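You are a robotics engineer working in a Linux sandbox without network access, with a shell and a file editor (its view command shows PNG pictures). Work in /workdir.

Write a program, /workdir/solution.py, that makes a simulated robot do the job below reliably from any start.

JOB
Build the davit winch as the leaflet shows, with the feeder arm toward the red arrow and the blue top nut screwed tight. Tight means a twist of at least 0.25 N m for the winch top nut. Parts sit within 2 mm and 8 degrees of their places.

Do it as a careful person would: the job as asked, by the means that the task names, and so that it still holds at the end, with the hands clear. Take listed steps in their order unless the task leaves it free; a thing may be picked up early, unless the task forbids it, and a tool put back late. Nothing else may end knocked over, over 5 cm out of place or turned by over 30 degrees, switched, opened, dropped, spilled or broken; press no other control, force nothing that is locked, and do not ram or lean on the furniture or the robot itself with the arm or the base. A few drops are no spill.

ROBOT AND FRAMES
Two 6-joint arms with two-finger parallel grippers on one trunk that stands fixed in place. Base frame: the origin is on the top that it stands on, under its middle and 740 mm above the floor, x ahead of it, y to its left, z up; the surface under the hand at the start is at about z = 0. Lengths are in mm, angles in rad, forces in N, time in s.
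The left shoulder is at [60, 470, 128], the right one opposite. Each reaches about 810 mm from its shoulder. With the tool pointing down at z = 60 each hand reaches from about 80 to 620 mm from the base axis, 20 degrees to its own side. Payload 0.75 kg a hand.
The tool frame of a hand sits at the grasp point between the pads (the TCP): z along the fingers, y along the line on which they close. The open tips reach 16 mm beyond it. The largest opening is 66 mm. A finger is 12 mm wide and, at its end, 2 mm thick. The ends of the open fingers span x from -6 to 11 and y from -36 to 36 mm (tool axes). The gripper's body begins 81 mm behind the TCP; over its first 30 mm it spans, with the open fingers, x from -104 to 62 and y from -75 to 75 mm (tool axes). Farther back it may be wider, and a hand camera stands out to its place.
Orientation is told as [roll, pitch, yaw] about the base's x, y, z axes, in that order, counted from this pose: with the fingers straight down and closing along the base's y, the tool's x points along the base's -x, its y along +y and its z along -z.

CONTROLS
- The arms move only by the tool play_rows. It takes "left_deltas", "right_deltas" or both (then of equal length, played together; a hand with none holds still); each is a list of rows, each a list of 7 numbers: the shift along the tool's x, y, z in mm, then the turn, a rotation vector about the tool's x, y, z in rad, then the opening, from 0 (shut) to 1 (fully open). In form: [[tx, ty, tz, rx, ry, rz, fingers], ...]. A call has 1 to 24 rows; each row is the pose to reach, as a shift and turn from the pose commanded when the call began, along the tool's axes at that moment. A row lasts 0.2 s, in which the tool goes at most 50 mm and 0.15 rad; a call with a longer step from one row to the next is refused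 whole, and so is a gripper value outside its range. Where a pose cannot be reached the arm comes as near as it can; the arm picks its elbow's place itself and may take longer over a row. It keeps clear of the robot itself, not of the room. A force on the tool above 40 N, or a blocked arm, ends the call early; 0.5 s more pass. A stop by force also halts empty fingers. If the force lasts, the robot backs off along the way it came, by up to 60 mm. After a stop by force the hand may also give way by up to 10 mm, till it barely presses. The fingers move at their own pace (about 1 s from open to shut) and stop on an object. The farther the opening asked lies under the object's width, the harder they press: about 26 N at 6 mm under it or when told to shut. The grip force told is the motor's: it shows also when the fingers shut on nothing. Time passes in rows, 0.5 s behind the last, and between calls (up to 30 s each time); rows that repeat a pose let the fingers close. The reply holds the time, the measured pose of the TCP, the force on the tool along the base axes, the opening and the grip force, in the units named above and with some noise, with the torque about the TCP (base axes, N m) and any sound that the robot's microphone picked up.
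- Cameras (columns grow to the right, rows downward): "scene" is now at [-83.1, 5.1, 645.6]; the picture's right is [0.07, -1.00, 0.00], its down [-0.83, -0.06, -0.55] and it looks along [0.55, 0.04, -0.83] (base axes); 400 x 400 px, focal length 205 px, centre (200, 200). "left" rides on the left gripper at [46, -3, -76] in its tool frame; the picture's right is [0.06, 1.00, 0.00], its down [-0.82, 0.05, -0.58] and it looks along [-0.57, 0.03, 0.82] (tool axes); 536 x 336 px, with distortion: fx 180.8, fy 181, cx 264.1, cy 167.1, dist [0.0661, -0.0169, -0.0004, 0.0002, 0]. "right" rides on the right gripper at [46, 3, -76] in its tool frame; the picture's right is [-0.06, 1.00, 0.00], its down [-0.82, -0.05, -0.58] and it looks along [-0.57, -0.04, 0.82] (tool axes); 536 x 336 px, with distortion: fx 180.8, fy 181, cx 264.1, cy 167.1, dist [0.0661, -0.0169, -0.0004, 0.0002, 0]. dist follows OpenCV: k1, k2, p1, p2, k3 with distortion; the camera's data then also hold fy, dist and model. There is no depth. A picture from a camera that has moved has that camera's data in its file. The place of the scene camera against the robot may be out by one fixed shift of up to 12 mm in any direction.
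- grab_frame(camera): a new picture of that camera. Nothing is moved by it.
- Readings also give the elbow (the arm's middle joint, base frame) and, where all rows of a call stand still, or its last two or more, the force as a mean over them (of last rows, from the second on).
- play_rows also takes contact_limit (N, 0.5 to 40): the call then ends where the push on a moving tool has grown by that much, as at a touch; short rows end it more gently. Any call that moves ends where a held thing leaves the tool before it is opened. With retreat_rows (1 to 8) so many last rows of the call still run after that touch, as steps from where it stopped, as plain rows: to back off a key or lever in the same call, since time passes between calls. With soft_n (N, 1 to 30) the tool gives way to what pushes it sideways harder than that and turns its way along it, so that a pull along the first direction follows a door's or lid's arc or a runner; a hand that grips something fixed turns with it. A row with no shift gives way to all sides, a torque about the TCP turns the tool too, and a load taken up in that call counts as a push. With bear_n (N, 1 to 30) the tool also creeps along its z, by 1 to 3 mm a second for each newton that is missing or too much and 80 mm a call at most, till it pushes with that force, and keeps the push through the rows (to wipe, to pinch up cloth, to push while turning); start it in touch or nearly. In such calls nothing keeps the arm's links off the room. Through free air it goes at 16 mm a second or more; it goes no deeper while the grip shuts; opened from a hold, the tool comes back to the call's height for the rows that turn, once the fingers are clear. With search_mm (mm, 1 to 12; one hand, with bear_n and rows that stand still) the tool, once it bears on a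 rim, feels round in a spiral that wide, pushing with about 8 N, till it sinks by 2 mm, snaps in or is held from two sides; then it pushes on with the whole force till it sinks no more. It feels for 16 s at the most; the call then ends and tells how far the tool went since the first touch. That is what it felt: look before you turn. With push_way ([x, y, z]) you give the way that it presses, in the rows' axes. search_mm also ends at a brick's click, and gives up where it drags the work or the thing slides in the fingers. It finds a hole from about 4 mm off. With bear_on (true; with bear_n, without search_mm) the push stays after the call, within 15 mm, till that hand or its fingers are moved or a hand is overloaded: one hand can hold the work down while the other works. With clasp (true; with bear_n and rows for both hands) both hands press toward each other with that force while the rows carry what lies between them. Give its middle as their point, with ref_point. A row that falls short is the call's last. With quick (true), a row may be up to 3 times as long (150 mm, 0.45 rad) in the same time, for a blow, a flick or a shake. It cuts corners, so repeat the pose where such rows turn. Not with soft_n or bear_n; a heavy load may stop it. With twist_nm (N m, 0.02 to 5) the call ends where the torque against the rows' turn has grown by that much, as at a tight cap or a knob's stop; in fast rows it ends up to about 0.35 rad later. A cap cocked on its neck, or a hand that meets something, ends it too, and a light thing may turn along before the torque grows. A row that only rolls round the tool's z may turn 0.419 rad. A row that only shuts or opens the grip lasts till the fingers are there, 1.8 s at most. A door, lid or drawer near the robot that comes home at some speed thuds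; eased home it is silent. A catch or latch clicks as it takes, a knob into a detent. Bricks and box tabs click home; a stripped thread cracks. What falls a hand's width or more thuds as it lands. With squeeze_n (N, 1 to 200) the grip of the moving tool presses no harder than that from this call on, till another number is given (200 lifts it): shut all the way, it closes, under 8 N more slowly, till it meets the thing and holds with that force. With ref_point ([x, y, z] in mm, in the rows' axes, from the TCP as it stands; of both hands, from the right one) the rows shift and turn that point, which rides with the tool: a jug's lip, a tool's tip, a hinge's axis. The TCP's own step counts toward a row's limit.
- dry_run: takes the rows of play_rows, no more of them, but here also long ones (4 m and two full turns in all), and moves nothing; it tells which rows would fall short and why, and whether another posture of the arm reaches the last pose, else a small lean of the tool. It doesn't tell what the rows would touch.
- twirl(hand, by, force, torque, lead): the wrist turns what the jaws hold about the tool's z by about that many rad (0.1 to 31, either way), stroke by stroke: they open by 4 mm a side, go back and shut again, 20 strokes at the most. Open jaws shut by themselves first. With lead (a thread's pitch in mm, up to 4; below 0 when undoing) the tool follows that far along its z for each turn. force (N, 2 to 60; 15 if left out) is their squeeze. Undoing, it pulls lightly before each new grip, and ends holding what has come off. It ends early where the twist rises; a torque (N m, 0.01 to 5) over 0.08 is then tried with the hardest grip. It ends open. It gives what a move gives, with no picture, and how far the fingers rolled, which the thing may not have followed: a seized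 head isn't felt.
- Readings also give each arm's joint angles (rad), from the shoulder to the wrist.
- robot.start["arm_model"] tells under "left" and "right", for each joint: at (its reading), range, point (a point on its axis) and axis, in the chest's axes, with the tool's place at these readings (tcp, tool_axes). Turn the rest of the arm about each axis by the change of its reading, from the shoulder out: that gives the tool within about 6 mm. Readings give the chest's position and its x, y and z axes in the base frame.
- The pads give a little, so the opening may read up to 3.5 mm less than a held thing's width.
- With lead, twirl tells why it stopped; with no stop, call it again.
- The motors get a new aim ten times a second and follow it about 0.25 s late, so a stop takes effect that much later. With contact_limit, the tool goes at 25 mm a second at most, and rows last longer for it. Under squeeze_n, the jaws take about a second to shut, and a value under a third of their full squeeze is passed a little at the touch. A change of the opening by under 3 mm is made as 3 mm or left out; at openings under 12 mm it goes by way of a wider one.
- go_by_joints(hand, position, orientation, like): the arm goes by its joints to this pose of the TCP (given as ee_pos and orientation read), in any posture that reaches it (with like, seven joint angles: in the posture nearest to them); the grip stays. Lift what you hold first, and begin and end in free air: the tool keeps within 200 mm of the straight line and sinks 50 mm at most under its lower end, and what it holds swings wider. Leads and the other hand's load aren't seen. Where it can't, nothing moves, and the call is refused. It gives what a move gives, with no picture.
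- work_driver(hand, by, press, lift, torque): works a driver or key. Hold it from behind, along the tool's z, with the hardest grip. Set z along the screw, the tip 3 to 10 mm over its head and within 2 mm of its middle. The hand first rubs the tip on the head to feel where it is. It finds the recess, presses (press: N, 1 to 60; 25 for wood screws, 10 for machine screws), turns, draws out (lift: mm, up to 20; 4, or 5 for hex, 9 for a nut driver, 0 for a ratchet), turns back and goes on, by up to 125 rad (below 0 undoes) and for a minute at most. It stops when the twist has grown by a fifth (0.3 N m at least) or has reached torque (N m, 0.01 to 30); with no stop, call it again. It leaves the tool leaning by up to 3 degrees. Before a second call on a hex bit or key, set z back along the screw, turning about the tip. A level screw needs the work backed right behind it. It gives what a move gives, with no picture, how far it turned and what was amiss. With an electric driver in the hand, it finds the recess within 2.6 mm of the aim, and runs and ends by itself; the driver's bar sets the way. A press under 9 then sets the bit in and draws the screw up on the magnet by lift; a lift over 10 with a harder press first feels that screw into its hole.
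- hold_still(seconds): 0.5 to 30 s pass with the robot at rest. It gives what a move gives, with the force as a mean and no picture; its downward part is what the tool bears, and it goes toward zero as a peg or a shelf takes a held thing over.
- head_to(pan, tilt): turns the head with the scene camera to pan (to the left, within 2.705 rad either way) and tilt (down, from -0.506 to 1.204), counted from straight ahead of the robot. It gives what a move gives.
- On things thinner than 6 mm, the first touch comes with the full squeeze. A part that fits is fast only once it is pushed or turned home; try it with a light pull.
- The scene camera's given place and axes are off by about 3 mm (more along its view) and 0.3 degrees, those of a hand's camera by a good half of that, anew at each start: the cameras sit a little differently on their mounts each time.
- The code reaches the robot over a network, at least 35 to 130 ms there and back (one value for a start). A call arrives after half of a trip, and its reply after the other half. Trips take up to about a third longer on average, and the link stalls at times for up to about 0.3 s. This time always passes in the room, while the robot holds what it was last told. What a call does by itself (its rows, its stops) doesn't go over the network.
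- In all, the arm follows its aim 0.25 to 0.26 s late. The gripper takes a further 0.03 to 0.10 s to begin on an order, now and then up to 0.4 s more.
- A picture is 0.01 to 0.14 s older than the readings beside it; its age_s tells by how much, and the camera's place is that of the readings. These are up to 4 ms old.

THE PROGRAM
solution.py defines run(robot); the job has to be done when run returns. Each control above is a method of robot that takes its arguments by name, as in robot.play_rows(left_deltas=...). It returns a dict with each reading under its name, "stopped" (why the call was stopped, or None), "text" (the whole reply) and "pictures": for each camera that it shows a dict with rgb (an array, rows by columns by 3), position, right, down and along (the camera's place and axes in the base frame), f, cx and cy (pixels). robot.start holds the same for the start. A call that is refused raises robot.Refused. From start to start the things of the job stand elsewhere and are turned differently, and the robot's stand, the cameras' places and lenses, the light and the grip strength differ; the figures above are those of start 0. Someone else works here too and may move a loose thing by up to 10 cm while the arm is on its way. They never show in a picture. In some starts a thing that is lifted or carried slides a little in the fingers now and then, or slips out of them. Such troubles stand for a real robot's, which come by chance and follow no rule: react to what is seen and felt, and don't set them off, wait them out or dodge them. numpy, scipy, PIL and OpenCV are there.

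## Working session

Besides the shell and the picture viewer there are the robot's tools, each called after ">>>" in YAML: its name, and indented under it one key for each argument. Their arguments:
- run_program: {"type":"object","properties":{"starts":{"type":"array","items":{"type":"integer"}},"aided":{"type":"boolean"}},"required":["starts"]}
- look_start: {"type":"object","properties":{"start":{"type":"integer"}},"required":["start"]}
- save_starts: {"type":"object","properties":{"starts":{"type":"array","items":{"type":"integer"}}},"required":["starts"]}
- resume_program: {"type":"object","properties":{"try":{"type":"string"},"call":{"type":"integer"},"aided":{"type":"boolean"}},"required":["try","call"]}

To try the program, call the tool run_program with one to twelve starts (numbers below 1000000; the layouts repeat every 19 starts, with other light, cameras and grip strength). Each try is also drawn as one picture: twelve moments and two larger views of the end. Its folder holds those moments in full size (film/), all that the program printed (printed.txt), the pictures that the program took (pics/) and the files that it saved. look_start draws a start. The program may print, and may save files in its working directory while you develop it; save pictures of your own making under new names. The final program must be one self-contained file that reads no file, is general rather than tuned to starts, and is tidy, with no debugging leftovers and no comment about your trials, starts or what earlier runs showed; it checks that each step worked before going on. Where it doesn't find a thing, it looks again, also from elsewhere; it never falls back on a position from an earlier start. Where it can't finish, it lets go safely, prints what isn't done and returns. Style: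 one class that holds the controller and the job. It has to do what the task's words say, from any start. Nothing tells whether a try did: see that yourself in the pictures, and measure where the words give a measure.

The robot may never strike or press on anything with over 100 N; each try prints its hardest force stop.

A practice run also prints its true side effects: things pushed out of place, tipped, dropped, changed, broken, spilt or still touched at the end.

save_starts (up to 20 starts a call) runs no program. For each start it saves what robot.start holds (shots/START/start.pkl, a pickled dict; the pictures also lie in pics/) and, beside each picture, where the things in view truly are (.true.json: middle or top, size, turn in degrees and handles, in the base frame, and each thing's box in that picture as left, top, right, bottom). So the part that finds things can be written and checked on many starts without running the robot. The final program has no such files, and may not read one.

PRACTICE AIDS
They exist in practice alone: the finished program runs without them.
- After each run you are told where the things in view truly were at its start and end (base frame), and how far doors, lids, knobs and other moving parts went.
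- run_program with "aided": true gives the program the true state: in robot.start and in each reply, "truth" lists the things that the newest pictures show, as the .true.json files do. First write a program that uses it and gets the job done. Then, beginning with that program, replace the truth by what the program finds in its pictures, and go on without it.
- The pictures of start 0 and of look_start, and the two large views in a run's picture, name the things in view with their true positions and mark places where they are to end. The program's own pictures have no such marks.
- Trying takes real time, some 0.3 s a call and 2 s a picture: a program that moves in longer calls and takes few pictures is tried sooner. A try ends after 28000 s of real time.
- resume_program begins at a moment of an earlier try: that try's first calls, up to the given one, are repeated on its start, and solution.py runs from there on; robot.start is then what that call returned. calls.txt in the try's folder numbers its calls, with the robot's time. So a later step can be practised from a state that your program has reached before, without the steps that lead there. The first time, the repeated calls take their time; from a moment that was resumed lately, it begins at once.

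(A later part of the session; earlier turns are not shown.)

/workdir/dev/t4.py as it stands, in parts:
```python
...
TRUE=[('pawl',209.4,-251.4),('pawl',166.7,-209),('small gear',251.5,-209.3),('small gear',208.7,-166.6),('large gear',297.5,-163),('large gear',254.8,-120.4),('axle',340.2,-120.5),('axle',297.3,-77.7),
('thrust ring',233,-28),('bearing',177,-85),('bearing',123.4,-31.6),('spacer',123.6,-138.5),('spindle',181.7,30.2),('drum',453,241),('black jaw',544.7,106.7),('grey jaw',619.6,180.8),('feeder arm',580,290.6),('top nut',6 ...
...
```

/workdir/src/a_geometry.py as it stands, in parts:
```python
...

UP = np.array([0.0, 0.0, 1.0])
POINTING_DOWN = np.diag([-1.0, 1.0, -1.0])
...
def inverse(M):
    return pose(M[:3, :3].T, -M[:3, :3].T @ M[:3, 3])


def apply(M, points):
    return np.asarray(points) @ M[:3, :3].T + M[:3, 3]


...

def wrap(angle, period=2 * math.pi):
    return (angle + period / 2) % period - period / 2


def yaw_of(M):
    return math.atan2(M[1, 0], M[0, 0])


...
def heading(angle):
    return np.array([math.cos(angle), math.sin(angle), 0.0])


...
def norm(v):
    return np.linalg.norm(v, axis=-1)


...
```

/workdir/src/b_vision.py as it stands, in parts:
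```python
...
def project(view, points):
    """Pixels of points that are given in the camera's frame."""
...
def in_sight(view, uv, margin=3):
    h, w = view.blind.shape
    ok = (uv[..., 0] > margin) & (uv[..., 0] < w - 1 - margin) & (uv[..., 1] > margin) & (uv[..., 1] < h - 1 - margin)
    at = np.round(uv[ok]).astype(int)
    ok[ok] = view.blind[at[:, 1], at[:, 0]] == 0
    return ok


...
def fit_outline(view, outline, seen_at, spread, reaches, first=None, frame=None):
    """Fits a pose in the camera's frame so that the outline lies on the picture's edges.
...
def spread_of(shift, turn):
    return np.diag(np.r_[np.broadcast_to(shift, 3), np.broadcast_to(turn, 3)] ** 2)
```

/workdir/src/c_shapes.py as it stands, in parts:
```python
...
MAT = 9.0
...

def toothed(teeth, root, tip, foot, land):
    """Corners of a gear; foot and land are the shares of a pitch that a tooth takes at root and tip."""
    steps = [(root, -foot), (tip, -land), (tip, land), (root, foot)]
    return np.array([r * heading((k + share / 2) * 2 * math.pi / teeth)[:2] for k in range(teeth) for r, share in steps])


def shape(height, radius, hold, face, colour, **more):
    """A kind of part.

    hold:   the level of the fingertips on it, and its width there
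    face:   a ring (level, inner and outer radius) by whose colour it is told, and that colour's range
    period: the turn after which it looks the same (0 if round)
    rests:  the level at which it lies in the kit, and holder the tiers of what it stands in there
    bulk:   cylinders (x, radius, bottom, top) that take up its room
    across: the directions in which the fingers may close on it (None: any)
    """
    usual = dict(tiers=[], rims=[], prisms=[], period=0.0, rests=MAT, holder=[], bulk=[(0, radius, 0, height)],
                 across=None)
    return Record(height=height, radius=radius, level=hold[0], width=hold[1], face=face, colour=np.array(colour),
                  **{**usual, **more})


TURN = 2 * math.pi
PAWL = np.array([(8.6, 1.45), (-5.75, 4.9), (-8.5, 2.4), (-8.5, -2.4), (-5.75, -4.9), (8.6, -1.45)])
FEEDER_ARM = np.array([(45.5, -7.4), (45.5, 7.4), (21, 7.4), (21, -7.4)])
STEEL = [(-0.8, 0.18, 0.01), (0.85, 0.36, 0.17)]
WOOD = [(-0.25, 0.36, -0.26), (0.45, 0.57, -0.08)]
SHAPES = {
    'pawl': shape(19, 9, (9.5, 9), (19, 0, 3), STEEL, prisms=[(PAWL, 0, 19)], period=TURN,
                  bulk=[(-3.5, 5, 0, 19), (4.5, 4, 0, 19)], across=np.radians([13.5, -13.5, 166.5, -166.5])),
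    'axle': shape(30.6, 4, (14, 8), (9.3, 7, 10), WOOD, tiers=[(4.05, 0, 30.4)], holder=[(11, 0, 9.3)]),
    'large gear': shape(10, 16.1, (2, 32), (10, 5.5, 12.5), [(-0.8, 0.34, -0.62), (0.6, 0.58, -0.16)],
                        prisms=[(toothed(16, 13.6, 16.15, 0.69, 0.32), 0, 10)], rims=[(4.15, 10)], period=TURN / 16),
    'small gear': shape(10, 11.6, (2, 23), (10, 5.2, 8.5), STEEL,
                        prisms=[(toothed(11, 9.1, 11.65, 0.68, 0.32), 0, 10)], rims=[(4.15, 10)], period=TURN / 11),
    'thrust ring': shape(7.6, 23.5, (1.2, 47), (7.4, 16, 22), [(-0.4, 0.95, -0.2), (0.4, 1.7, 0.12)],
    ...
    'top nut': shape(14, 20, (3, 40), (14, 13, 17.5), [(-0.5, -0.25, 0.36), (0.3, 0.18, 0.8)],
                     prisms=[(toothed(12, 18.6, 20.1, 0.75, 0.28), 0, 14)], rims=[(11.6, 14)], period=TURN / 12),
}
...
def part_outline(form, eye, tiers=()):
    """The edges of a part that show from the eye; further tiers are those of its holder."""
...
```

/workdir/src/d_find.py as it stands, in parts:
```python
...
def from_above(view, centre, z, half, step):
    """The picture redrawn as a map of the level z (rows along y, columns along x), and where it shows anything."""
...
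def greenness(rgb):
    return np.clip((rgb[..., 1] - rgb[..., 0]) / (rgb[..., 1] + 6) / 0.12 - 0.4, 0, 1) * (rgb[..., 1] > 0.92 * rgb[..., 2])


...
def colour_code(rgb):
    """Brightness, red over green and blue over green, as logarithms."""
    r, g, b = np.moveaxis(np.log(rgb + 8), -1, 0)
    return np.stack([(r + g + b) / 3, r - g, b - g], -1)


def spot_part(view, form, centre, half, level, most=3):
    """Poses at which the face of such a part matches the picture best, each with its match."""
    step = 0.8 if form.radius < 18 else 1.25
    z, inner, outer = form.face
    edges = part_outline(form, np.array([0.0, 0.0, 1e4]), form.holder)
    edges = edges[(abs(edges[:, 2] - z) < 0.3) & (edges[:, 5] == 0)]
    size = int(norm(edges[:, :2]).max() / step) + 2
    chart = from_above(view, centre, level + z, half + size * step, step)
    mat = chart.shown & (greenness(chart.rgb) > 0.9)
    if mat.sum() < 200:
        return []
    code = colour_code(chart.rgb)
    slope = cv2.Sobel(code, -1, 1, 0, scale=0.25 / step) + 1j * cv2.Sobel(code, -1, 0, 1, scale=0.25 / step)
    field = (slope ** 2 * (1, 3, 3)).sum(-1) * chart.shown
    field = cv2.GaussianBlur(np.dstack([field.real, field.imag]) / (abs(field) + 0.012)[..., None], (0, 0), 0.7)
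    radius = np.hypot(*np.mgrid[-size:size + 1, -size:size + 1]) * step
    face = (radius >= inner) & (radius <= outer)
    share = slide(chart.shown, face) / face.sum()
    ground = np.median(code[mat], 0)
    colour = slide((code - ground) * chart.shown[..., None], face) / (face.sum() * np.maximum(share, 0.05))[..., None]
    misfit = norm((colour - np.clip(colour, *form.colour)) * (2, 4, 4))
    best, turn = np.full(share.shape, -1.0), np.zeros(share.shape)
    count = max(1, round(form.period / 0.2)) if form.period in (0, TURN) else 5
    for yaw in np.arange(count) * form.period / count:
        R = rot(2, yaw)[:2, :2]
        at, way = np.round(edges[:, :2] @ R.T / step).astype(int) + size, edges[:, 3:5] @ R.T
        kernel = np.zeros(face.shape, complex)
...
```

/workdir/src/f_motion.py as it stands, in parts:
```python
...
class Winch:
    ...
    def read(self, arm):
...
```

View /workdir/start0/pics/000_scene.png

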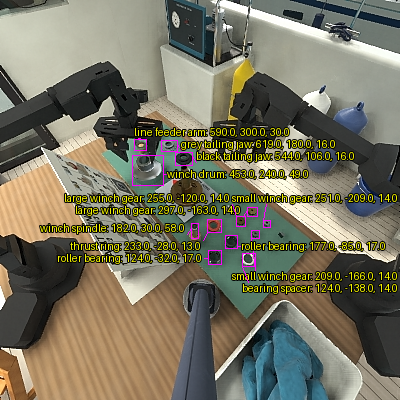

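```bash
cd /workdir && cat dev/t4.py dev/t5.py dev/t6.py dev/t7.py dev/vis0.py dev/mont.py dev/crop.py; cat dev/t2.py dev/t3.py; ls runs/008_start3 runs/008_start3/film runs/008_start3/pics | head -80; cat start0/pics/*true* 2>/dev/null | head -50; ls shots/0 shots/0/pics
```

```text
from off import *
views=pickle.load(open('/tmp/views.pkl','rb'))
for v in views: v.soft=cv2.GaussianBlur(v.rgb.astype(np.float32),(0,0),.6)
TRUE=[('pawl',209.4,-251.4),('pawl',166.7,-209),('small gear',251.5,-209.3),('small gear',208.7,-166.6),('large gear',297.5,-163),('large gear',254.8,-120.4),('axle',340.2,-120.5),('axle',297.3,-77.7),
('thrust ring',233,-28),('bearing',177,-85),('bearing',123.4,-31.6),('spacer',123.6,-138.5),('spindle',181.7,30.2),('drum',453,241),('black jaw',544.7,106.7),('grey jaw',619.6,180.8),('feeder arm',580,290.6),('top nut',679.2,240.8)]
if __name__=='__main__':
  for k,f in SHAPES.items():
    f.colour=np.array([[0,0,0],[9,9,9.]]); R=[]
    for n,x,y in TRUE:
        if n!=k: continue
        for v in views:
            c=apply(inverse(v.camera),np.array([x,y,f.rests+f.face[0]]))
            if c[2]>0 and norm(c)<330 and in_sight(v,project(v,c[None]),10)[0] and not('jaw' in k and 'start5' in v.tag[0]):
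                r=spot_part(v,f,np.array([x,y]),4,f.rests,1)
                if r: R.append([r[0].match,*r[0].colour,norm(c)])
                else: R.append([0,*[np.nan]*3,norm(c)])
    R=np.array(R); g=R[R[:,0]>.2]
    print('%-12s'%k,len(R),len(g),'match',np.percentile(R[:,0],[10,50,90]),'near',np.percentile(R[R[:,4]<200,0],[0,50]),'col',*[np.percentile(g[:,j],[0,5,50,95,100]) for j in(1,2,3)])
from t4 import *
TRUE=[(n.split()[-1] if 'jaw' in n else n,x,y) for n,x,y in TRUE]
S=spread_of
for k,f in SHAPES.items():
    R=[];F=[];T=0
    for v in views[:64]:
        c=on_plane(v,[[264,70]],9)[0]
        if norm(c-v.camera[:3,3])>330 or v.camera[2,3]<130: continue
        t=time.time()
        for r in spot_part(v,f,c,170,f.rests,4):
            d=min(norm(r.place[:2,3]-(x,y)) for n,x,y in TRUE if n==k)
            fit=fit_outline(v,lambda e:part_outline(f,e,f.holder),inverse(v.camera)@r.place,spread_of([2,2,.7],[.004,.004,.15 if f.period else 1e-4]),(3,2,1.5))
            (R if d<4 else F).append([r.match,fit.support,fit.count,norm(r.place[:3,3]-v.camera[:3,3]),*r.place[:2,3]])
        T=max(T,time.time()-t)
    R=np.array(R);F=np.array(F); R=R[R[:,3]<330]; s=R[:,0]+R[:,1]
    print('%-12s'%k,'t%.2f'%T,len(R),'match',np.percentile(R[:,0],[0,10,50]),'sup',np.percentile(R[:,1],[0,10,50]),'sum',np.percentile(s,[0,10,50]),'\n    false',*F[np.argsort(-F[:,0]-F[:,1])[:3]] if len(F) else [])
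from off import *
import json
ims=[]
for f in sorted(glob.glob('shots/*/start.pkl')):
    S=pickle.load(open(f,'rb')); v=make_view(S['pictures']['scene']); t=time.time()
    M,m=spot_pedestal(v,(350,0),300,np.radians(np.arange(0,90,10)))
    fit=fit_outline(v,lambda e:np.vstack([loop(PLATE,PLATE_TOP,9,.06),rim(60,34.7)]),inverse(v.camera)@M,spread_of([8,8,3],[.005,.005,.1]),(3,2,1.5)); M=v.camera@fit.pose
    mat=spot_mat(v,M); L,lm=spot_leaflet(v,mat)
    tr=[]
    for g in glob.glob(f.replace('start.pkl','pics/*.true.json')):
        d=json.load(open(g)); tr+=[x for val in d.values() if isinstance(val,list) for x in val if isinstance(x,dict) and 'leaf' in x.get('name','')]
    print(f[6:8],(L[:2,3]-M[:2,3]+PED[:2,3]).round(),round(math.degrees(yaw_of(L))),round(lm,2),[(x['centre'],x['yaw']) for x in tr[:1]],round(time.time()-t,1))
    e=np.vstack([segment(a,b,20,0) for a,b in[((-210,50,265),(210,50,265)),((-210,-96,0),(210,-96,0)),((-210,-96,0),(-210,50,265)),((210,-96,0),(210,50,265))]])
    ims.append(overlay(v,[(inverse(v.camera)@L,lambda _:e),(inverse(v.camera)@mat.place,lambda _:loop(mat.half*[(1,1),(-1,1),(-1,-1),(1,-1)],0,20))],1)[80:330,:320])
vis0.save('/tmp/m1.png',np.vstack([np.hstack(ims[i:i+5]) for i in range(0,15,5)]))
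from off import *
from e_plan import *
for run in ['007_start4','008_start3','008_start5','008_start14']:
    D,P=vis0.load(run); S=D['start']; v=make_view(S['pictures']['scene'])
    M,m=spot_pedestal(v,(350,0),300,np.radians([45])); L,_=spot_leaflet(v,spot_mat(v,M)); L=shifted(L,PED[:3,3]-M[:3,3]); a=mkarm(S,'left'); R=[]
    for l in D['log']:
        if 'pic' in l: continue
        q=joints_for(a,toolpose(l['rep'],'left')); c=joints_for(a,pose(l['cmd']['left'][1],l['cmd']['left'][0]))
        if q is not None and c is not None: R.append((round(link_clearance(Record(leaflet=L),a,q)),round((q-c)[1]*1000),round(q[1],2),round(q[0],2)))
    print(run,sorted(set((int(r[0]),int(r[1]),float(r[2]),float(r[3])) for r in R))[:9])
import numpy as np, cv2, pickle
from kin import *
from scipy.optimize import least_squares
np.set_printoptions(precision=2,suppress=True,linewidth=200)
def T(R=np.eye(3),p=(0,0,0)):
    M=np.eye(4); M[:3,:3]=R; M[:3,3]=p; return M
def inv(M): return T(M[:3,:3].T,-M[:3,:3].T@M[:3,3])
def app(M,P): return P@M[:3,:3].T+M[:3,3]
def expm(x): return T(rotv(x[3:6]),x[:3])
def logm(M): return np.r_[M[:3,3],Rot.from_matrix(M[:3,:3]).as_rotvec()]
def campose(p):
    U,_,V=np.linalg.svd(np.c_[p['right'],p['down'],p['along']]); return T(U@V,p['position'])
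def proj(p,P):
    z=np.maximum(P[:,2],1e-3); x=P[:,0]/z; y=P[:,1]/z
    k1,k2,p1,p2,k3=p.get('dist',np.zeros(5))
    r2=x*x+y*y; rc=np.minimum(r2,3.2); k=1+rc*(k1+rc*(k2+rc*k3))
    return np.c_[p['f']*(x*k+2*p1*x*y+p2*(r2+2*x*x))+p['cx'],p.get('fy',p['f'])*(y*k+p1*(r2+2*y*y)+2*p2*x*y)+p['cy']]
def rays(p,uv):
    K=np.array([[p['f'],0,p['cx']],[0,p.get('fy',p['f']),p['cy']],[0,0,1]])
    x=cv2.undistortPoints(np.array(uv,float).reshape(-1,1,2),K,np.array(p.get('dist',np.zeros(5)),float)).reshape(-1,2)
    return np.c_[x,np.ones(len(x))]
def circle(c,r,z,n=48):
    a=(np.arange(n)+.5)*2*np.pi/n
    return np.c_[c[0]+r*np.cos(a),c[1]+r*np.sin(a),np.full(n,z)],np.c_[-np.sin(a),np.cos(a),0*a]
def line(a,b,n=10,m=.12):
    a=np.array(a,float);b=np.array(b,float);t=np.linspace(m,1-m,n)[:,None]
    return a+(b-a)*t,np.tile((b-a)/np.linalg.norm(b-a),(n,1))
def poly(V,z,n=10):
    L=[line([*V[i],z],[*V[(i+1)%len(V)],z],n) for i in range(len(V))]
    return np.vstack([l[0] for l in L]),np.vstack([l[1] for l in L])
def sides(c,r,z0,z1,eye,n=8):
    d=eye[:2]-c; D=np.linalg.norm(d); a=np.arctan2(d[1],d[0]); b=np.arccos(min(1,r/D))
    L=[line([c[0]+r*np.cos(a+s*b),c[1]+r*np.sin(a+s*b),z0],[c[0]+r*np.cos(a+s*b),c[1]+r*np.sin(a+s*b),z1],n) for s in(1,-1)]
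    return np.vstack([l[0] for l in L]),np.vstack([l[1] for l in L])
def hidden(P,eye,cyls,pad=0.):
    d=eye-P; out=np.zeros(len(P),bool)
    for cx,cy,r,z0,z1 in cyls:
        dz=np.where(abs(d[:,2])<1e-6,1e-6,d[:,2])
        ta=(z0+.3-P[:,2])/dz; tb=(z1-.3-P[:,2])/dz
        lo=np.maximum(np.minimum(ta,tb),0); hi=np.minimum(np.maximum(ta,tb),1)
        o=P[:,:2]-[cx,cy]; t=np.clip(-(o*d[:,:2]).sum(1)/((d[:,:2]**2).sum(1)+1e-9),lo,np.maximum(lo,hi))
        own=(np.linalg.norm(o,axis=1)<r+.5)&(P[:,2]>z0-.5)&(P[:,2]<z1+.5)
        out|=(hi>lo)&(np.linalg.norm(o+t[:,None]*d[:,:2],axis=1)<np.where(own,r-.15,r+pad))
    return out
def fmask(p):
    g=cv2.GaussianBlur(p['rgb'],(0,0),1.5).max(2); m=(g<75).astype(np.uint8)
    m[:105]=0
    m=cv2.morphologyEx(m,cv2.MORPH_OPEN,np.ones((5,5),np.uint8))
    n,l=cv2.connectedComponents(m); keep=np.isin(l,[l[300,60],l[300,480]])&(m>0)
    return cv2.dilate(keep.astype(np.uint8),np.ones((9,9),np.uint8))>0
def measure(img,uv,nr,R):
    s=np.arange(-R-1,R+1.01,.5)
    X=(uv[:,None,:]+s[None,:,None]*nr[:,None,:]).astype(np.float32)
    v=cv2.remap(img,X[...,0],X[...,1],cv2.INTER_LINEAR,borderMode=cv2.BORDER_REPLICATE)
    g=np.linalg.norm(v[:,2:]-v[:,:-2],axis=2); s=s[1:-1]
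    pk=(g[:,1:-1]>=g[:,:-2])&(g[:,1:-1]>=g[:,2:])
    sc=np.where(pk,g[:,1:-1],0)*np.exp(-.5*(s[1:-1]/(R*.7))**2)
    k=sc.argmax(1)+1; i=np.arange(len(uv)); a,b,c=g[i,k-1],g[i,k],g[i,k+1]
    off=s[k]+.5*np.clip(.5*(a-c)/np.minimum(a-2*b+c,-1e-6),-.5,.5)
    return off,np.where(sc.max(1)>0,b,0)
def draw(p,uv,sc=3,box=None,col=(0,255,255),img=None):
    im=cv2.resize(p['rgb'],None,fx=sc,fy=sc,interpolation=cv2.INTER_CUBIC) if img is None else img
    for u in uv:
        if abs(u).max()<2000: cv2.circle(im,tuple(np.round(((u+.5)*sc-.5)*4).astype(int).tolist()),3,col,-1,cv2.LINE_AA,2)
    return im
def save(f,im): cv2.imwrite(f,im[...,::-1])
def load(run):
    D=pickle.load(open(f'/workdir/runs/{run}/log.pkl','rb')); out=[]; last=D['start']
    for l in D['log']:
        if 'pic' in l:
            p=l['rep']['pictures'][l['pic']]; p['rep']=last; p['tag']=l['tag']; p['hand']=l['pic']; p['cmd']=l['cmd']; out.append(p)
        else: last=l['rep']
    return D,out
def rectify(p,M,o,ex,ey,w,h,s):
    """image of the plane o+ex*x+ey*y, x in +-w, y in +-h (up), s px per mm"""
    X,Y=np.meshgrid(np.arange(-w,w,1/s),np.arange(h,-h,-1/s))
    P=np.array(o)+X.reshape(-1,1)*ex+Y.reshape(-1,1)*ey
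    uv=proj(p,app(M,P)).astype(np.float32).reshape(*X.shape,2)
    return cv2.remap(p['rgb'],uv[...,0],uv[...,1],cv2.INTER_CUBIC)
def grid(im,w,h,s,step=5,oy=0,ox=0):
    im=np.ascontiguousarray(im.astype(np.uint8)); ov=im.copy()
    for x in np.arange(np.ceil((ox-w)/step)*step,ox+w,step):
        X=int(round((x-ox+w)*s)); cv2.line(ov,(X,0),(X,im.shape[0]),(0,255,255),1); cv2.putText(im,'%g'%x,(X+1,10),0,.35,(255,255,255))
    for y in np.arange(np.ceil((oy-h)/step)*step,oy+h,step):
        Y=int(round((h-(y-oy))*s)); cv2.line(ov,(0,Y),(im.shape[1],Y),(0,255,255),1); cv2.putText(im,'%g'%y,(0,Y-1),0,.35,(255,255,255))
    return cv2.addWeighted(im,.8,ov,.2,0)
import sys,glob
from PIL import Image, ImageDraw
# usage: mont.py out cols scale rot files...
out,cols,sc,rot=sys.argv[1],int(sys.argv[2]),float(sys.argv[3]),int(sys.argv[4])
ims=[]
for f in sys.argv[5:]:
    im=Image.open(f).convert('RGB').rotate(rot,expand=True)
    im=im.resize((int(im.width*sc),int(im.height*sc)),Image.LANCZOS)
    ImageDraw.Draw(im).text((3,3),f.split('/')[-1],fill=(255,255,0)); ims.append(im)
w=max(i.width for i in ims);h=max(i.height for i in ims)
W=Image.new('RGB',(w*cols,h*((len(ims)+cols-1)//cols)))
for i,im in enumerate(ims): W.paste(im,(i%cols*w,i//cols*h))
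W.save(out)
import sys
from PIL import Image, ImageDraw
import numpy as np
# crop.py out cols size spec...  spec=file:cx:cy:half[:gamma]
out,cols,S=sys.argv[1],int(sys.argv[2]),int(sys.argv[3]); ims=[]
for s in sys.argv[4:]:
    a=s.split(':'); f=a[0]; cx,cy,h=map(int,a[1:4]); g=float(a[4]) if len(a)>4 else 1
    im=Image.open(f).convert('RGB').crop((cx-h,cy-h,cx+h,cy+h))
    im=Image.fromarray((255*(np.asarray(im)/255.)**g).astype(np.uint8)).resize((S,S),Image.BICUBIC).rotate(180)
    ImageDraw.Draw(im).text((3,3),f.split('/')[-1],fill=(255,255,0)); ims.append(im)
W=Image.new('RGB',(S*cols,S*((len(ims)+cols-1)//cols)))
for i,im in enumerate(ims): W.paste(im,(i%cols*S,i//cols*S))
W.save(out)
from off import *
for run in ['008_start3','008_start14','008_start5']:
    D,P=vis0.load(run); S=D['start']
    for h in('left',):
        a=mkarm(S,h); ps=[p for p in P if p['hand']==h]
        for i,p in enumerate(ps):
            v=mkview(a,p)
            M,m=spot_pedestal(v,PED[:2,3],40,np.radians(np.arange(35,56,5)))
            if m<.6: continue
            r=observe(a,v,pedestal_outline,PED,spread_of(3,.01),(12,9,6,4,3,2,2),first=M,least=(0,0))
            cam=PED@inverse(r.pose); T=cam@inverse(a.mount)
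            qt=joints_for(a,T)
            print(run[4:],i,round(r.support,2),r.count,T[:3,3]-v.read[:3,3],'dq',((qt-v.joints)*1000).round(),'q',v.joints,'F',p['rep']['left_force'],'age',p['age_s'],(v.read[:3,3]-p['cmd']['left'][0]).round(0))
from dims import *
views=pickle.load(open('/tmp/views.pkl','rb'))
def rect(v,c,z,h,S=390):
    v.soft=v.rgb.astype(np.float32); t=np.linspace(-h,h,S); X,Y=np.meshgrid(t,-t)
    P=apply(upright([*c,z],math.pi/4),np.stack([X,Y,0*X],-1)); uv=pixels_of(v,P).astype(np.float32)
    im=cv2.remap(v.rgb,uv,None,cv2.INTER_CUBIC); return vis0.grid(255*(im/255)**.7,h,h,S/2/h,5)
ims=[]
for c,z,h in[((251.3,-209.3),19,14),((208.5,-166.7),19,14),((297.4,-163.1),19,18),((255,-120.6),19,18),((679.2,240.7),23,23),((209.4,-251.7),28,12),((123.5,-138),18,22),((580,290.8),47,48)]:
    def sc(v):
        P=np.r_[c,z]; e=v.camera[:3,3]-P; uv=pixels_of(v,P+np.array([[h,0,0],[-h,0,0],[0,h,0],[0,-h,0]])*.7)
        return in_sight(v,uv).all()*e[2]/norm(e)**2*(e[2]/norm(e))
    v=max(views,key=sc); ims.append(rect(v,c,z,h))
vis0.save('/tmp/m1.png',np.vstack([np.hstack(ims[i:i+4]) for i in range(0,len(ims),4)]))
runs/008_start3:
calls.txt
film
film.png
log.pkl
pics
printed.txt
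solution.py

runs/008_start3/film:
00_0s.png
01_3s.png
02_8s.png
03_14s.png
04_21s.png
05_26s.png
06_38s.png
07_44s.png
08_49s.png
09_56s.png
10_62s.png
11_67s.png

runs/008_start3/pics:
000_left.json
000_left.png
000_right.json
000_right.png
000_scene.json
000_scene.png
003_scene.json
003_scene.png
005_left.json
005_left.png
007_left.json
007_left.png
010_left.json
010_left.png
012_left.json
012_left.png
014_left.json
014_left.png
016_left.json
016_left.png
019_left.json
019_left.png
021_left.json
021_left.png
023_left.json
023_left.png
025_left.json
025_left.png
028_left.json
028_left.png
030_left.json
030_left.png
032_left.json
032_left.png
035_left.json
035_left.png
037_left.json
037_left.png
039_left.json
039_left.png
042_left.json
042_left.png
044_left.json
044_left.png
047_right.json
047_right.png
050_right.json
050_right.png
052_right.json
052_right.png
056_right.json
056_right.png
058_right.json
058_right.png
061_right.json
061_right.png
shots/0:
pics
start.pkl

shots/0/pics:
000_left.json
000_left.png
000_left.true.json
000_right.json
000_right.png
000_right.true.json
000_scene.json
000_scene.png
000_scene.true.json
```

View /workdir/runs/008_start3/film.png

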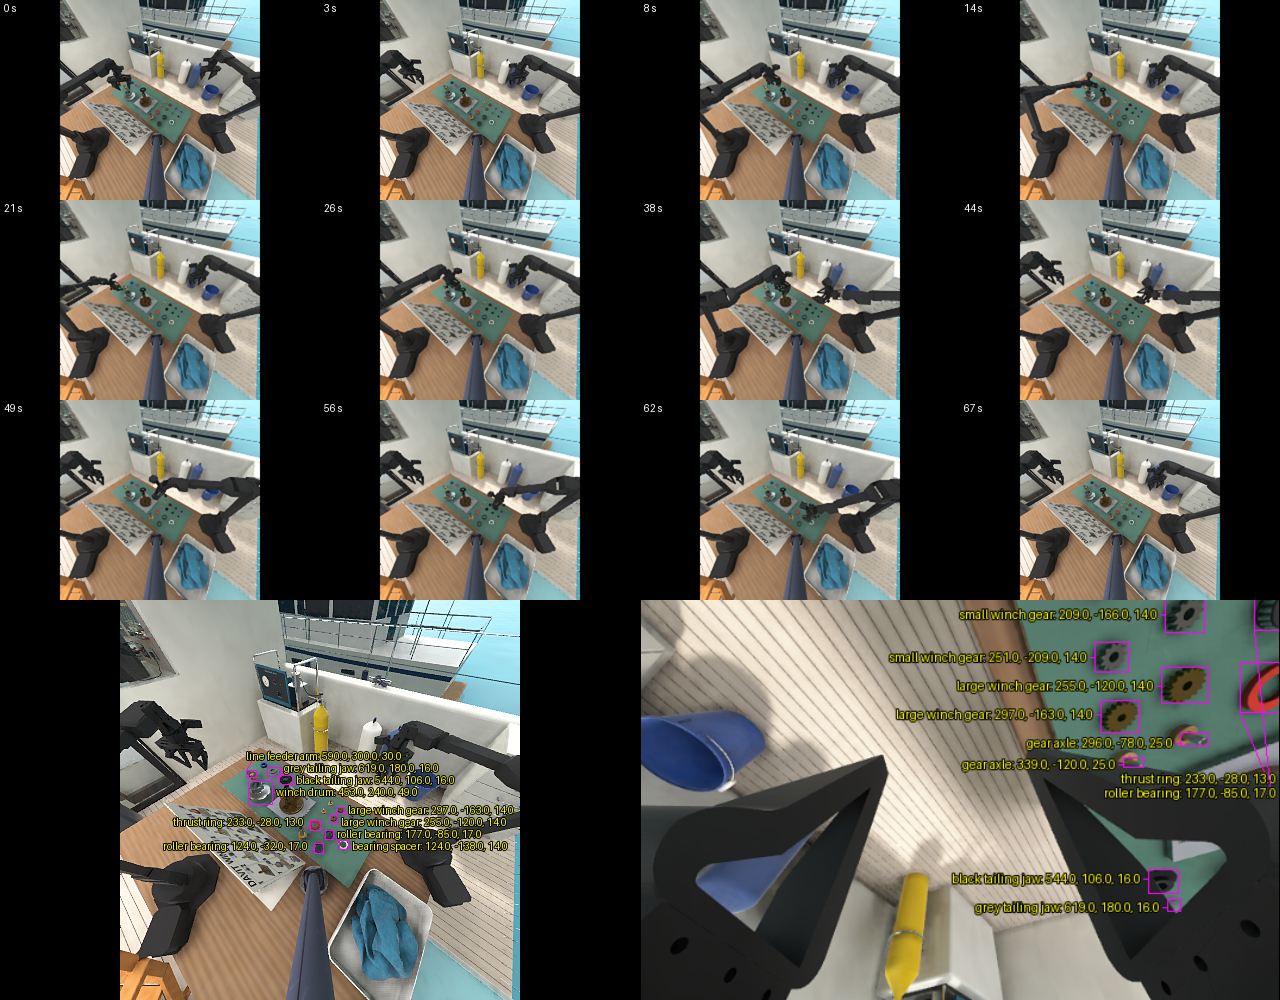

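```bash
cd /workdir && python3 dev/mont.py /tmp/m1.png 3 1 180 runs/008_start3/pics/0{05,07,10,14,16,23,30,37,47,50,56,58}_*.png; cat shots/0/pics/000_scene.true.json | head -c 2500; ls runs/008_start3/pics | tail -20
```

```text
{"time_s": 0.0, "things": [{"name": "gear axle", "centre": [339.0, -120.0, 25.0], "size": [8.0, 8.0, 31.0], "yaw": 45.0, "tilt": 0, "foot_top_z": [9.0, 40.0]}, {"name": "large winch gear", "centre": [297.0, -163.0, 14.0], "size": [32.0, 32.0, 10.0], "yaw": 45.0, "tilt": 0, "foot_top_z": [9.0, 19.0], "box": [247, 207, 257, 216]}, {"name": "small winch gear", "centre": [251.0, -209.0, 14.0], "size": [23.0, 23.0, 10.0], "yaw": 45.0, "tilt": 0, "foot_top_z": [9.0, 19.0], "box": [263, 220, 270, 227]}, {"name": "gear axle", "centre": [297.0, -78.0, 25.0], "size": [8.0, 8.0, 31.0], "yaw": 45.0, "tilt": 0, "foot_top_z": [9.0, 40.0]}, {"name": "large winch gear", "centre": [255.0, -120.0, 14.0], "size": [32.0, 32.0, 10.0], "yaw": 45.0, "tilt": 0, "foot_top_z": [9.0, 19.0], "box": [236, 216, 245, 226]}, {"name": "small winch gear", "centre": [209.0, -166.0, 14.0], "size": [23.0, 23.0, 10.0], "yaw": 45.0, "tilt": 0, "foot_top_z": [9.0, 19.0], "box": [251, 230, 259, 238]}, {"name": "thrust ring", "centre": [233.0, -28.0, 13.0], "size": [47.0, 47.0, 8.0], "yaw": 45.0, "tilt": 0, "foot_top_z": [9.0, 17.0], "box": [207, 219, 221, 232]}, {"name": "roller bearing", "centre": [177.0, -85.0, 17.0], "size": [39.0, 39.0, 16.0], "yaw": 45.0, "tilt": 0, "foot_top_z": [9.0, 25.0], "box": [225, 235, 237, 248]}, {"name": "bearing spacer", "centre": [124.0, -138.0, 14.0], "size": [38.0, 38.0, 9.0], "yaw": 45.0, "tilt": 0, "foot_top_z": [9.0, 18.0], "box": [242, 253, 255, 266]}, {"name": "roller bearing", "centre": [124.0, -32.0, 17.0], "size": [39.0, 39.0, 16.0], "yaw":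 45.0, "tilt": 0, "foot_top_z": [9.0, 25.0], "box": [208, 250, 221, 264]}, {"name": "winch drum", "centre": [453.0, 240.0, 49.0], "size": [118.0, 118.0, 79.0], "yaw": 45.0, "tilt": 0, "foot_top_z": [9.0, 88.0], "box": [132, 155, 163, 185]}, {"name": "black tailing jaw", "centre": [544.0, 106.0, 16.0], "size": [74.0, 74.0, 14.0], "yaw": 45.0, "tilt": 0, "foot_top_z": [9.0, 23.0], "box": [175, 152, 192, 165]}, {"name": "grey tailing jaw", "centre": [619.0, 180.0, 16.0], "size": [74.0, 74.0, 14.0], "yaw": 45.0, "tilt": 0, "foot_top_z": [9.0, 23.0], "box": [161, 140, 177, 151]}, {"name": "line feeder arm", "centre": [590.0, 300.0, 30.0], "size": [66.0, 44.0, 32.0], "yaw": 45.0, "tilt": 0, "foot_top_z": [14.0, 46.0], "box": [134, 139, 146, 150]}, {"name": "winch spindle", "centre": [182.0, 30.0, 58.0], "size": [22.0, 22.0, 97.0], "yaw": 45.0, "tilt": 0, "foot_top_z": [9.0, 106.0], "box": [191, 223, 198, 238]}, {"name": "wi061_right.json
061_right.png
063_right.json
063_right.png
065_right.json
065_right.png
068_right.json
068_right.png
070_right.json
070_right.png
072_right.json
072_right.png
074_right.json
074_right.png
077_right.json
077_right.png
079_right.json
079_right.png
081_right.json
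081_right.png
```

View /tmp/m1.png

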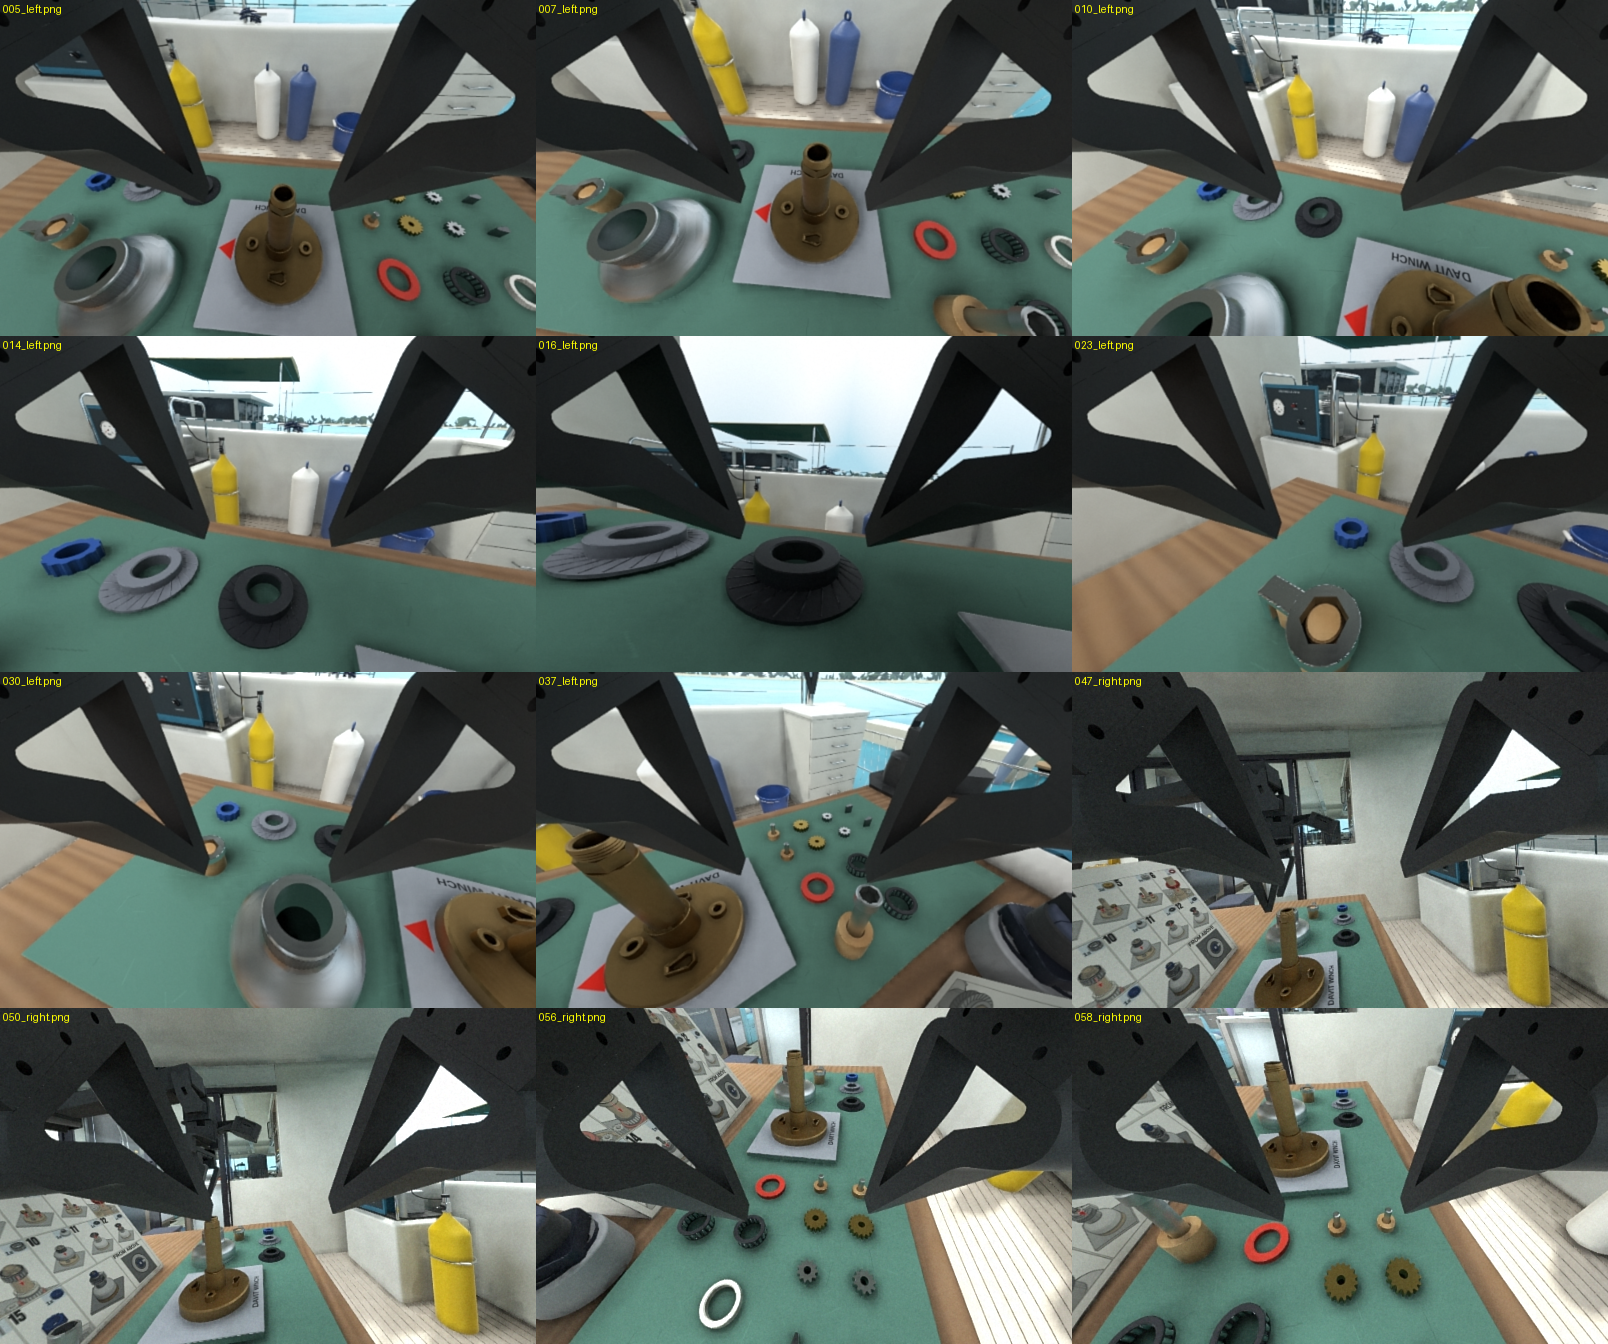

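```bash
cd /workdir && python3 - <<'E'
import re
p='src/c_shapes.py'; s=open(p).read()
s=s.replace('''def toothed(teeth, root, tip, foot, land):
    """Corners of a gear; foot and land are the shares of a pitch that a tooth takes at root and tip."""
    steps = [(root, -foot), (tip, -land), (tip, land), (root, foot)]
    return np.array([r * heading((k + share / 2) * 2 * math.pi / teeth)[:2] for k in range(teeth) for r, share in steps])
''','''def toothed(teeth, root, tip, foot, land, height, first):
    """A gear; foot and land are the shares of a pitch that a tooth takes at root and tip, first is a tooth's angle."""
    pitch = TURN / teeth
    steps = [(root, -foot), (tip, -land), (tip, land), (root, foot)]
    corners = [r * heading(first + (k + share / 2) * pitch)[:2] for k in range(teeth) for r, share in steps]
    return dict(prisms=[(np.array(corners), 0, height)], period=pitch,
                across=first + TURN / 4 + (np.arange(teeth) + 0.5) * pitch)
''')
s=s.replace('''    across: the directions in which the fingers may close on it (None: any)
''','''    across: the hand's yaws, in the part's frame, at which the fingers lie well on it
''')
s=s.replace("across=None)","across=np.radians(np.arange(0, 360, 10)))")
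s=s.replace("\n\nTURN = 2 * math.pi\nPAWL","\n\nPAWL")
s=s.replace("prisms=[(toothed(16, 13.6, 16.15, 0.69, 0.32), 0, 10)], rims=[(4.15, 10)], period=TURN / 16)","rims=[(4.15, 10)], **toothed(16, 13.6, 16.15, 0.69, 0.32, 10, 0.0))")
s=s.replace("prisms=[(toothed(11, 9.1, 11.65, 0.68, 0.32), 0, 10)], rims=[(4.15, 10)], period=TURN / 11)","rims=[(4.15, 10)], **toothed(11, 9.1, 11.65, 0.68, 0.32, 10, 0.0))")
s=s.replace("prisms=[(toothed(12, 18.6, 20.1, 0.75, 0.28), 0, 14)], rims=[(11.6, 14)], period=TURN / 12)","rims=[(11.6, 14)], **toothed(12, 18.6, 20.1, 0.75, 0.28, 14, 0.0))")
open(p,'w').write(s)
p='src/a_geometry.py'; s=open(p).read()
s=s.replace("UP = np.array","TURN = 2 * math.pi\nUP = np.array",1).replace("period=2 * math.pi","period=TURN")
open(p,'w').write(s)
p='src/d_find.py'; s=open(p).read()
s=s.replace('''    mat = chart.shown & (greenness(chart.rgb) > 0.9)
    if mat.sum() < 200:
        return []
''','''    around = from_above(view, centre, MAT, half + 90, 4.0)
    mat = around.shown & (greenness(around.rgb) > 0.9)
    if mat.sum() < 30:
        return []
''').replace("ground = np.median(code[mat], 0)","ground = np.median(colour_code(around.rgb[mat]), 0)")
open(p,'w').write(s)
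E
cat dev/dims.py | head -40; ls -la /tmp/views.pkl
cat > dev/t8.py <<'E'
from t4 import *
for k,f in SHAPES.items():
    col=f.colour; f.colour=np.array([[-9,-9,-9],[9,9,9.]]); R=[]; Y=[]
    for n,x,y in TRUE:
        if n.split()[-1]!=k and n!=k: continue
        for v in views:
            c=apply(inverse(v.camera),np.array([x,y,f.rests+f.face[0]]))
            if c[2]>0 and norm(c)<330 and in_sight(v,project(v,c[None]),10)[0] and not('jaw' in k and 'start5' in v.tag[0]):
                r=spot_part(v,f,np.array([x,y]),4,f.rests,1)
                if r:
                    R.append([r[0].match,*r[0].colour,norm(r[0].colour-np.clip(r[0].colour,*col))])
                    if 0<f.period<6 and norm(c)<200:
                        fit=fit_outline(v,lambda e:part_outline(f,e),inverse(v.camera)@r[0].place,spread_of([2,2,.7],[.004,.004,.15]),(3,2,1.5))
                        if fit.support>.7: Y.append((yaw_of(v.camera@fit.pose)-math.pi/4)%f.period)
    R=np.array(R); g=R[R[:,0]>.3]
    print('%-12s'%k,len(g),'col',*[np.percentile(g[:,j],[0,5,95,100]) for j in(1,2,3)],'miss',np.percentile(g[:,4],[90,100]),np.round(np.percentile(Y,[25,50,75]),3) if Y else '')
E
cd dev && python3 t8.py
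```

```text
from off import *
import gn
TRUE=[('pawl',209,-251),('pawl',167,-208),('small',251,-209),('small',209,-166),('large',297,-163),('large',255,-120),('axle',339,-120),('axle',297,-78),
('ring',233,-28),('bearing',177,-85),('bearing',124,-32),('spacer',124,-138),('spindle',182,30),('drum',453,240),('jaw',544,106),('jaw',619,180),('feeder',579,289),('nut',679,240)]
D0=dict(
 pawl=[8.5,2,-5.3,5,-8.4,2.7,19], small=[9,11.7,.6,.3,4.3,10], large=[13.2,16,.6,.3,4.3,10], axle=[4,31,10,8],
 ring=[23.5,8,14.5], bearing=[19.5,16,14.5], spacer=[19,9,14.5], spindle=[8,85,11,97,15,35], drum=[59,26,79,20],
 jaw=[37,2.5,23,6,14,14.5], feeder=[22,29,37,24.6,8,44], nut=[18.3,20,.55,.2,11.3,14])
def form(k,d):
    if k=='pawl': return shape(0,0,prisms=[(np.array([(d[0],d[1]),(d[2],d[3]),(d[4],d[5]),(d[4],-d[5]),(d[2],-d[3]),(d[0],-d[1])]),0,d[6])])
    if k in('small','large','nut'): return shape(0,0,prisms=[(toothed(dict(small=11,large=16,nut=12)[k],*d[:4]),0,d[5])],rims=[(d[4],d[5])])
    if k=='axle': return shape(0,0,tiers=[(d[0],d[3],d[1]),(d[2],0,d[3])])
    if k in('ring','bearing','spacer'): return shape(0,0,tiers=[(d[0],0,d[1])],rims=[(d[2],d[1])])
    if k=='spindle': return shape(0,0,tiers=[(d[0],d[5],d[1]),(d[2],d[1],d[3]),(d[4],0,d[5])])
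    if k=='drum': return shape(0,0,tiers=[(d[1],56,d[2])],rims=[(d[3],d[2])])
    if k=='jaw': return shape(0,0,tiers=[(d[0],0,d[1]),(d[2],d[3],d[4])],rims=[(d[5],d[4])])
    if k=='feeder': return shape(0,0,tiers=[(d[0],d[1],d[2])],prisms=[(hexagon(d[3]),d[2]-.01,d[2]),(np.array([(d[5],-d[4]),(d[5],d[4]),(21,d[4]),(21,-d[4])]),d[2]-1,d[2])])
if __name__=='__main__':
  views=[]
  for run in ['008_start3','008_start14','008_start5']:
    D,P=vis0.load(run); S=D['start']
    for h in('left','right'):
        a=mkarm(S,h); ps=[p for p in P if p['hand']==h]; last=None
        for rnd in range(2):
          for i,p in enumerate(ps):
            v=mkview(a,p); forget(a,v.joints-last if last is not None else np.ones(6)); last=v.joints; aim(a,v)
            c=apply(inverse(v.camera),PED[:3,3]+[0,0,30]); 
            if c[2]>0 and in_sight(v,project(v,c[None]),-15 if 0 else 3)[0] and norm(c)<420:
                M,m=spot_pedestal(v,PED[:2,3],40,np.radians(np.arange(35,56,5))) if rnd==0 else (None,1)
                r=observe(a,v,pedestal_outline,PED,np.zeros((6,6)),(12,9,6,4,3,2,2) if rnd==0 else (5,3,2,2),first=M if not a.errors.any() else None) if m>.6 else None
                if r: a.errors,a.doubt=r.errors,r.doubt
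                print(i,round(m,2),r and (round(r.support,2),r.count,round(r.oddness,1)),end=';') if rnd==0 else 0
            aim(a,v)
            if rnd: v.tag=(run,h,i); views.append(v); del v.soft
        print('\n',a.errors[:11]*1000,a.errors[11:14])
  pickle.dump(views,open('/tmp/views.pkl','wb'))
  ims=[overlay(v,[(inverse(v.camera)@PED,pedestal_outline)]+[(inverse(v.camera)@upright([x,y,9],math.pi/4),lambda e,k=k:part_outline(form(k,D0[k]),e)) for k,x,y in TRUE])[:360,150:930] for v in [views[i] for i in(0,5,6,7,9,11,15,24,28,30)]]
  vis0.save('/tmp/m1.png',np.vstack([np.hstack(ims[i:i+2]) for i in range(0,10,2)]))
-rw-r--r-- 1 agent agent 71387224 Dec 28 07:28 /tmp/views.pkl
pawl         14 col [-0.73 -0.7  -0.13 -0.11] [0.25 0.26 0.3  0.31] [0.06 0.06 0.13 0.14] miss [0. 0.] 
axle         46 col [-0.09 -0.06  0.14  0.18] [0.42 0.45 0.52 0.54] [-0.24 -0.23 -0.14 -0.14] miss [0. 0.] 
large gear   38 col [-0.74 -0.66  0.38  0.39] [0.42 0.44 0.53 0.54] [-0.56 -0.55 -0.3  -0.28] miss [0. 0.] [0.14 0.14 0.14]
small gear   22 col [-0.4  -0.38  0.35  0.62] [0.25 0.26 0.32 0.33] [0.03 0.04 0.11 0.14] miss [0. 0.] [0.21 0.21 0.21]
thrust ring  31 col [-0.16 -0.14  0.02  0.05] [1.19 1.23 1.41 1.47] [-0.09 -0.07 -0.    0.01] miss [0. 0.] 
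bearing      24 col [-0.64 -0.61 -0.43 -0.42] [0.15 0.18 0.29 0.31] [0.08 0.08 0.15 0.16] miss [0. 0.] 
spacer       8 col [0.66 0.66 0.84 0.84] [0.3  0.3  0.36 0.36] [0.06 0.06 0.1  0.1 ] miss [0. 0.] 
drum         20 col [-0.35 -0.29  0.02  0.06] [0.27 0.27 0.3  0.32] [0.04 0.04 0.1  0.1 ] miss [0. 0.] 
jaw          29 col [-0.65 -0.64  0.3   0.36] [0.26 0.26 0.3  0.3 ] [0.13 0.13 0.17 0.17] miss [0. 0.] 
feeder arm   17 col [-0.37 -0.37  0.92  0.96] [0.25 0.26 0.32 0.32] [0.04 0.05 0.16 0.16] miss [0.02 0.11] 
spindle      16 col [0.1  0.1  0.2  0.22] [0.48 0.48 0.51 0.52] [-0.2  -0.2  -0.16 -0.15] miss [0. 0.] 
top nut      21 col [-0.16 -0.15  0.05  0.09] [-0.12 -0.12  0.1   0.1 ] [0.43 0.48 0.64 0.66] miss [0. 0.] [0.19 0.19 0.19]
```

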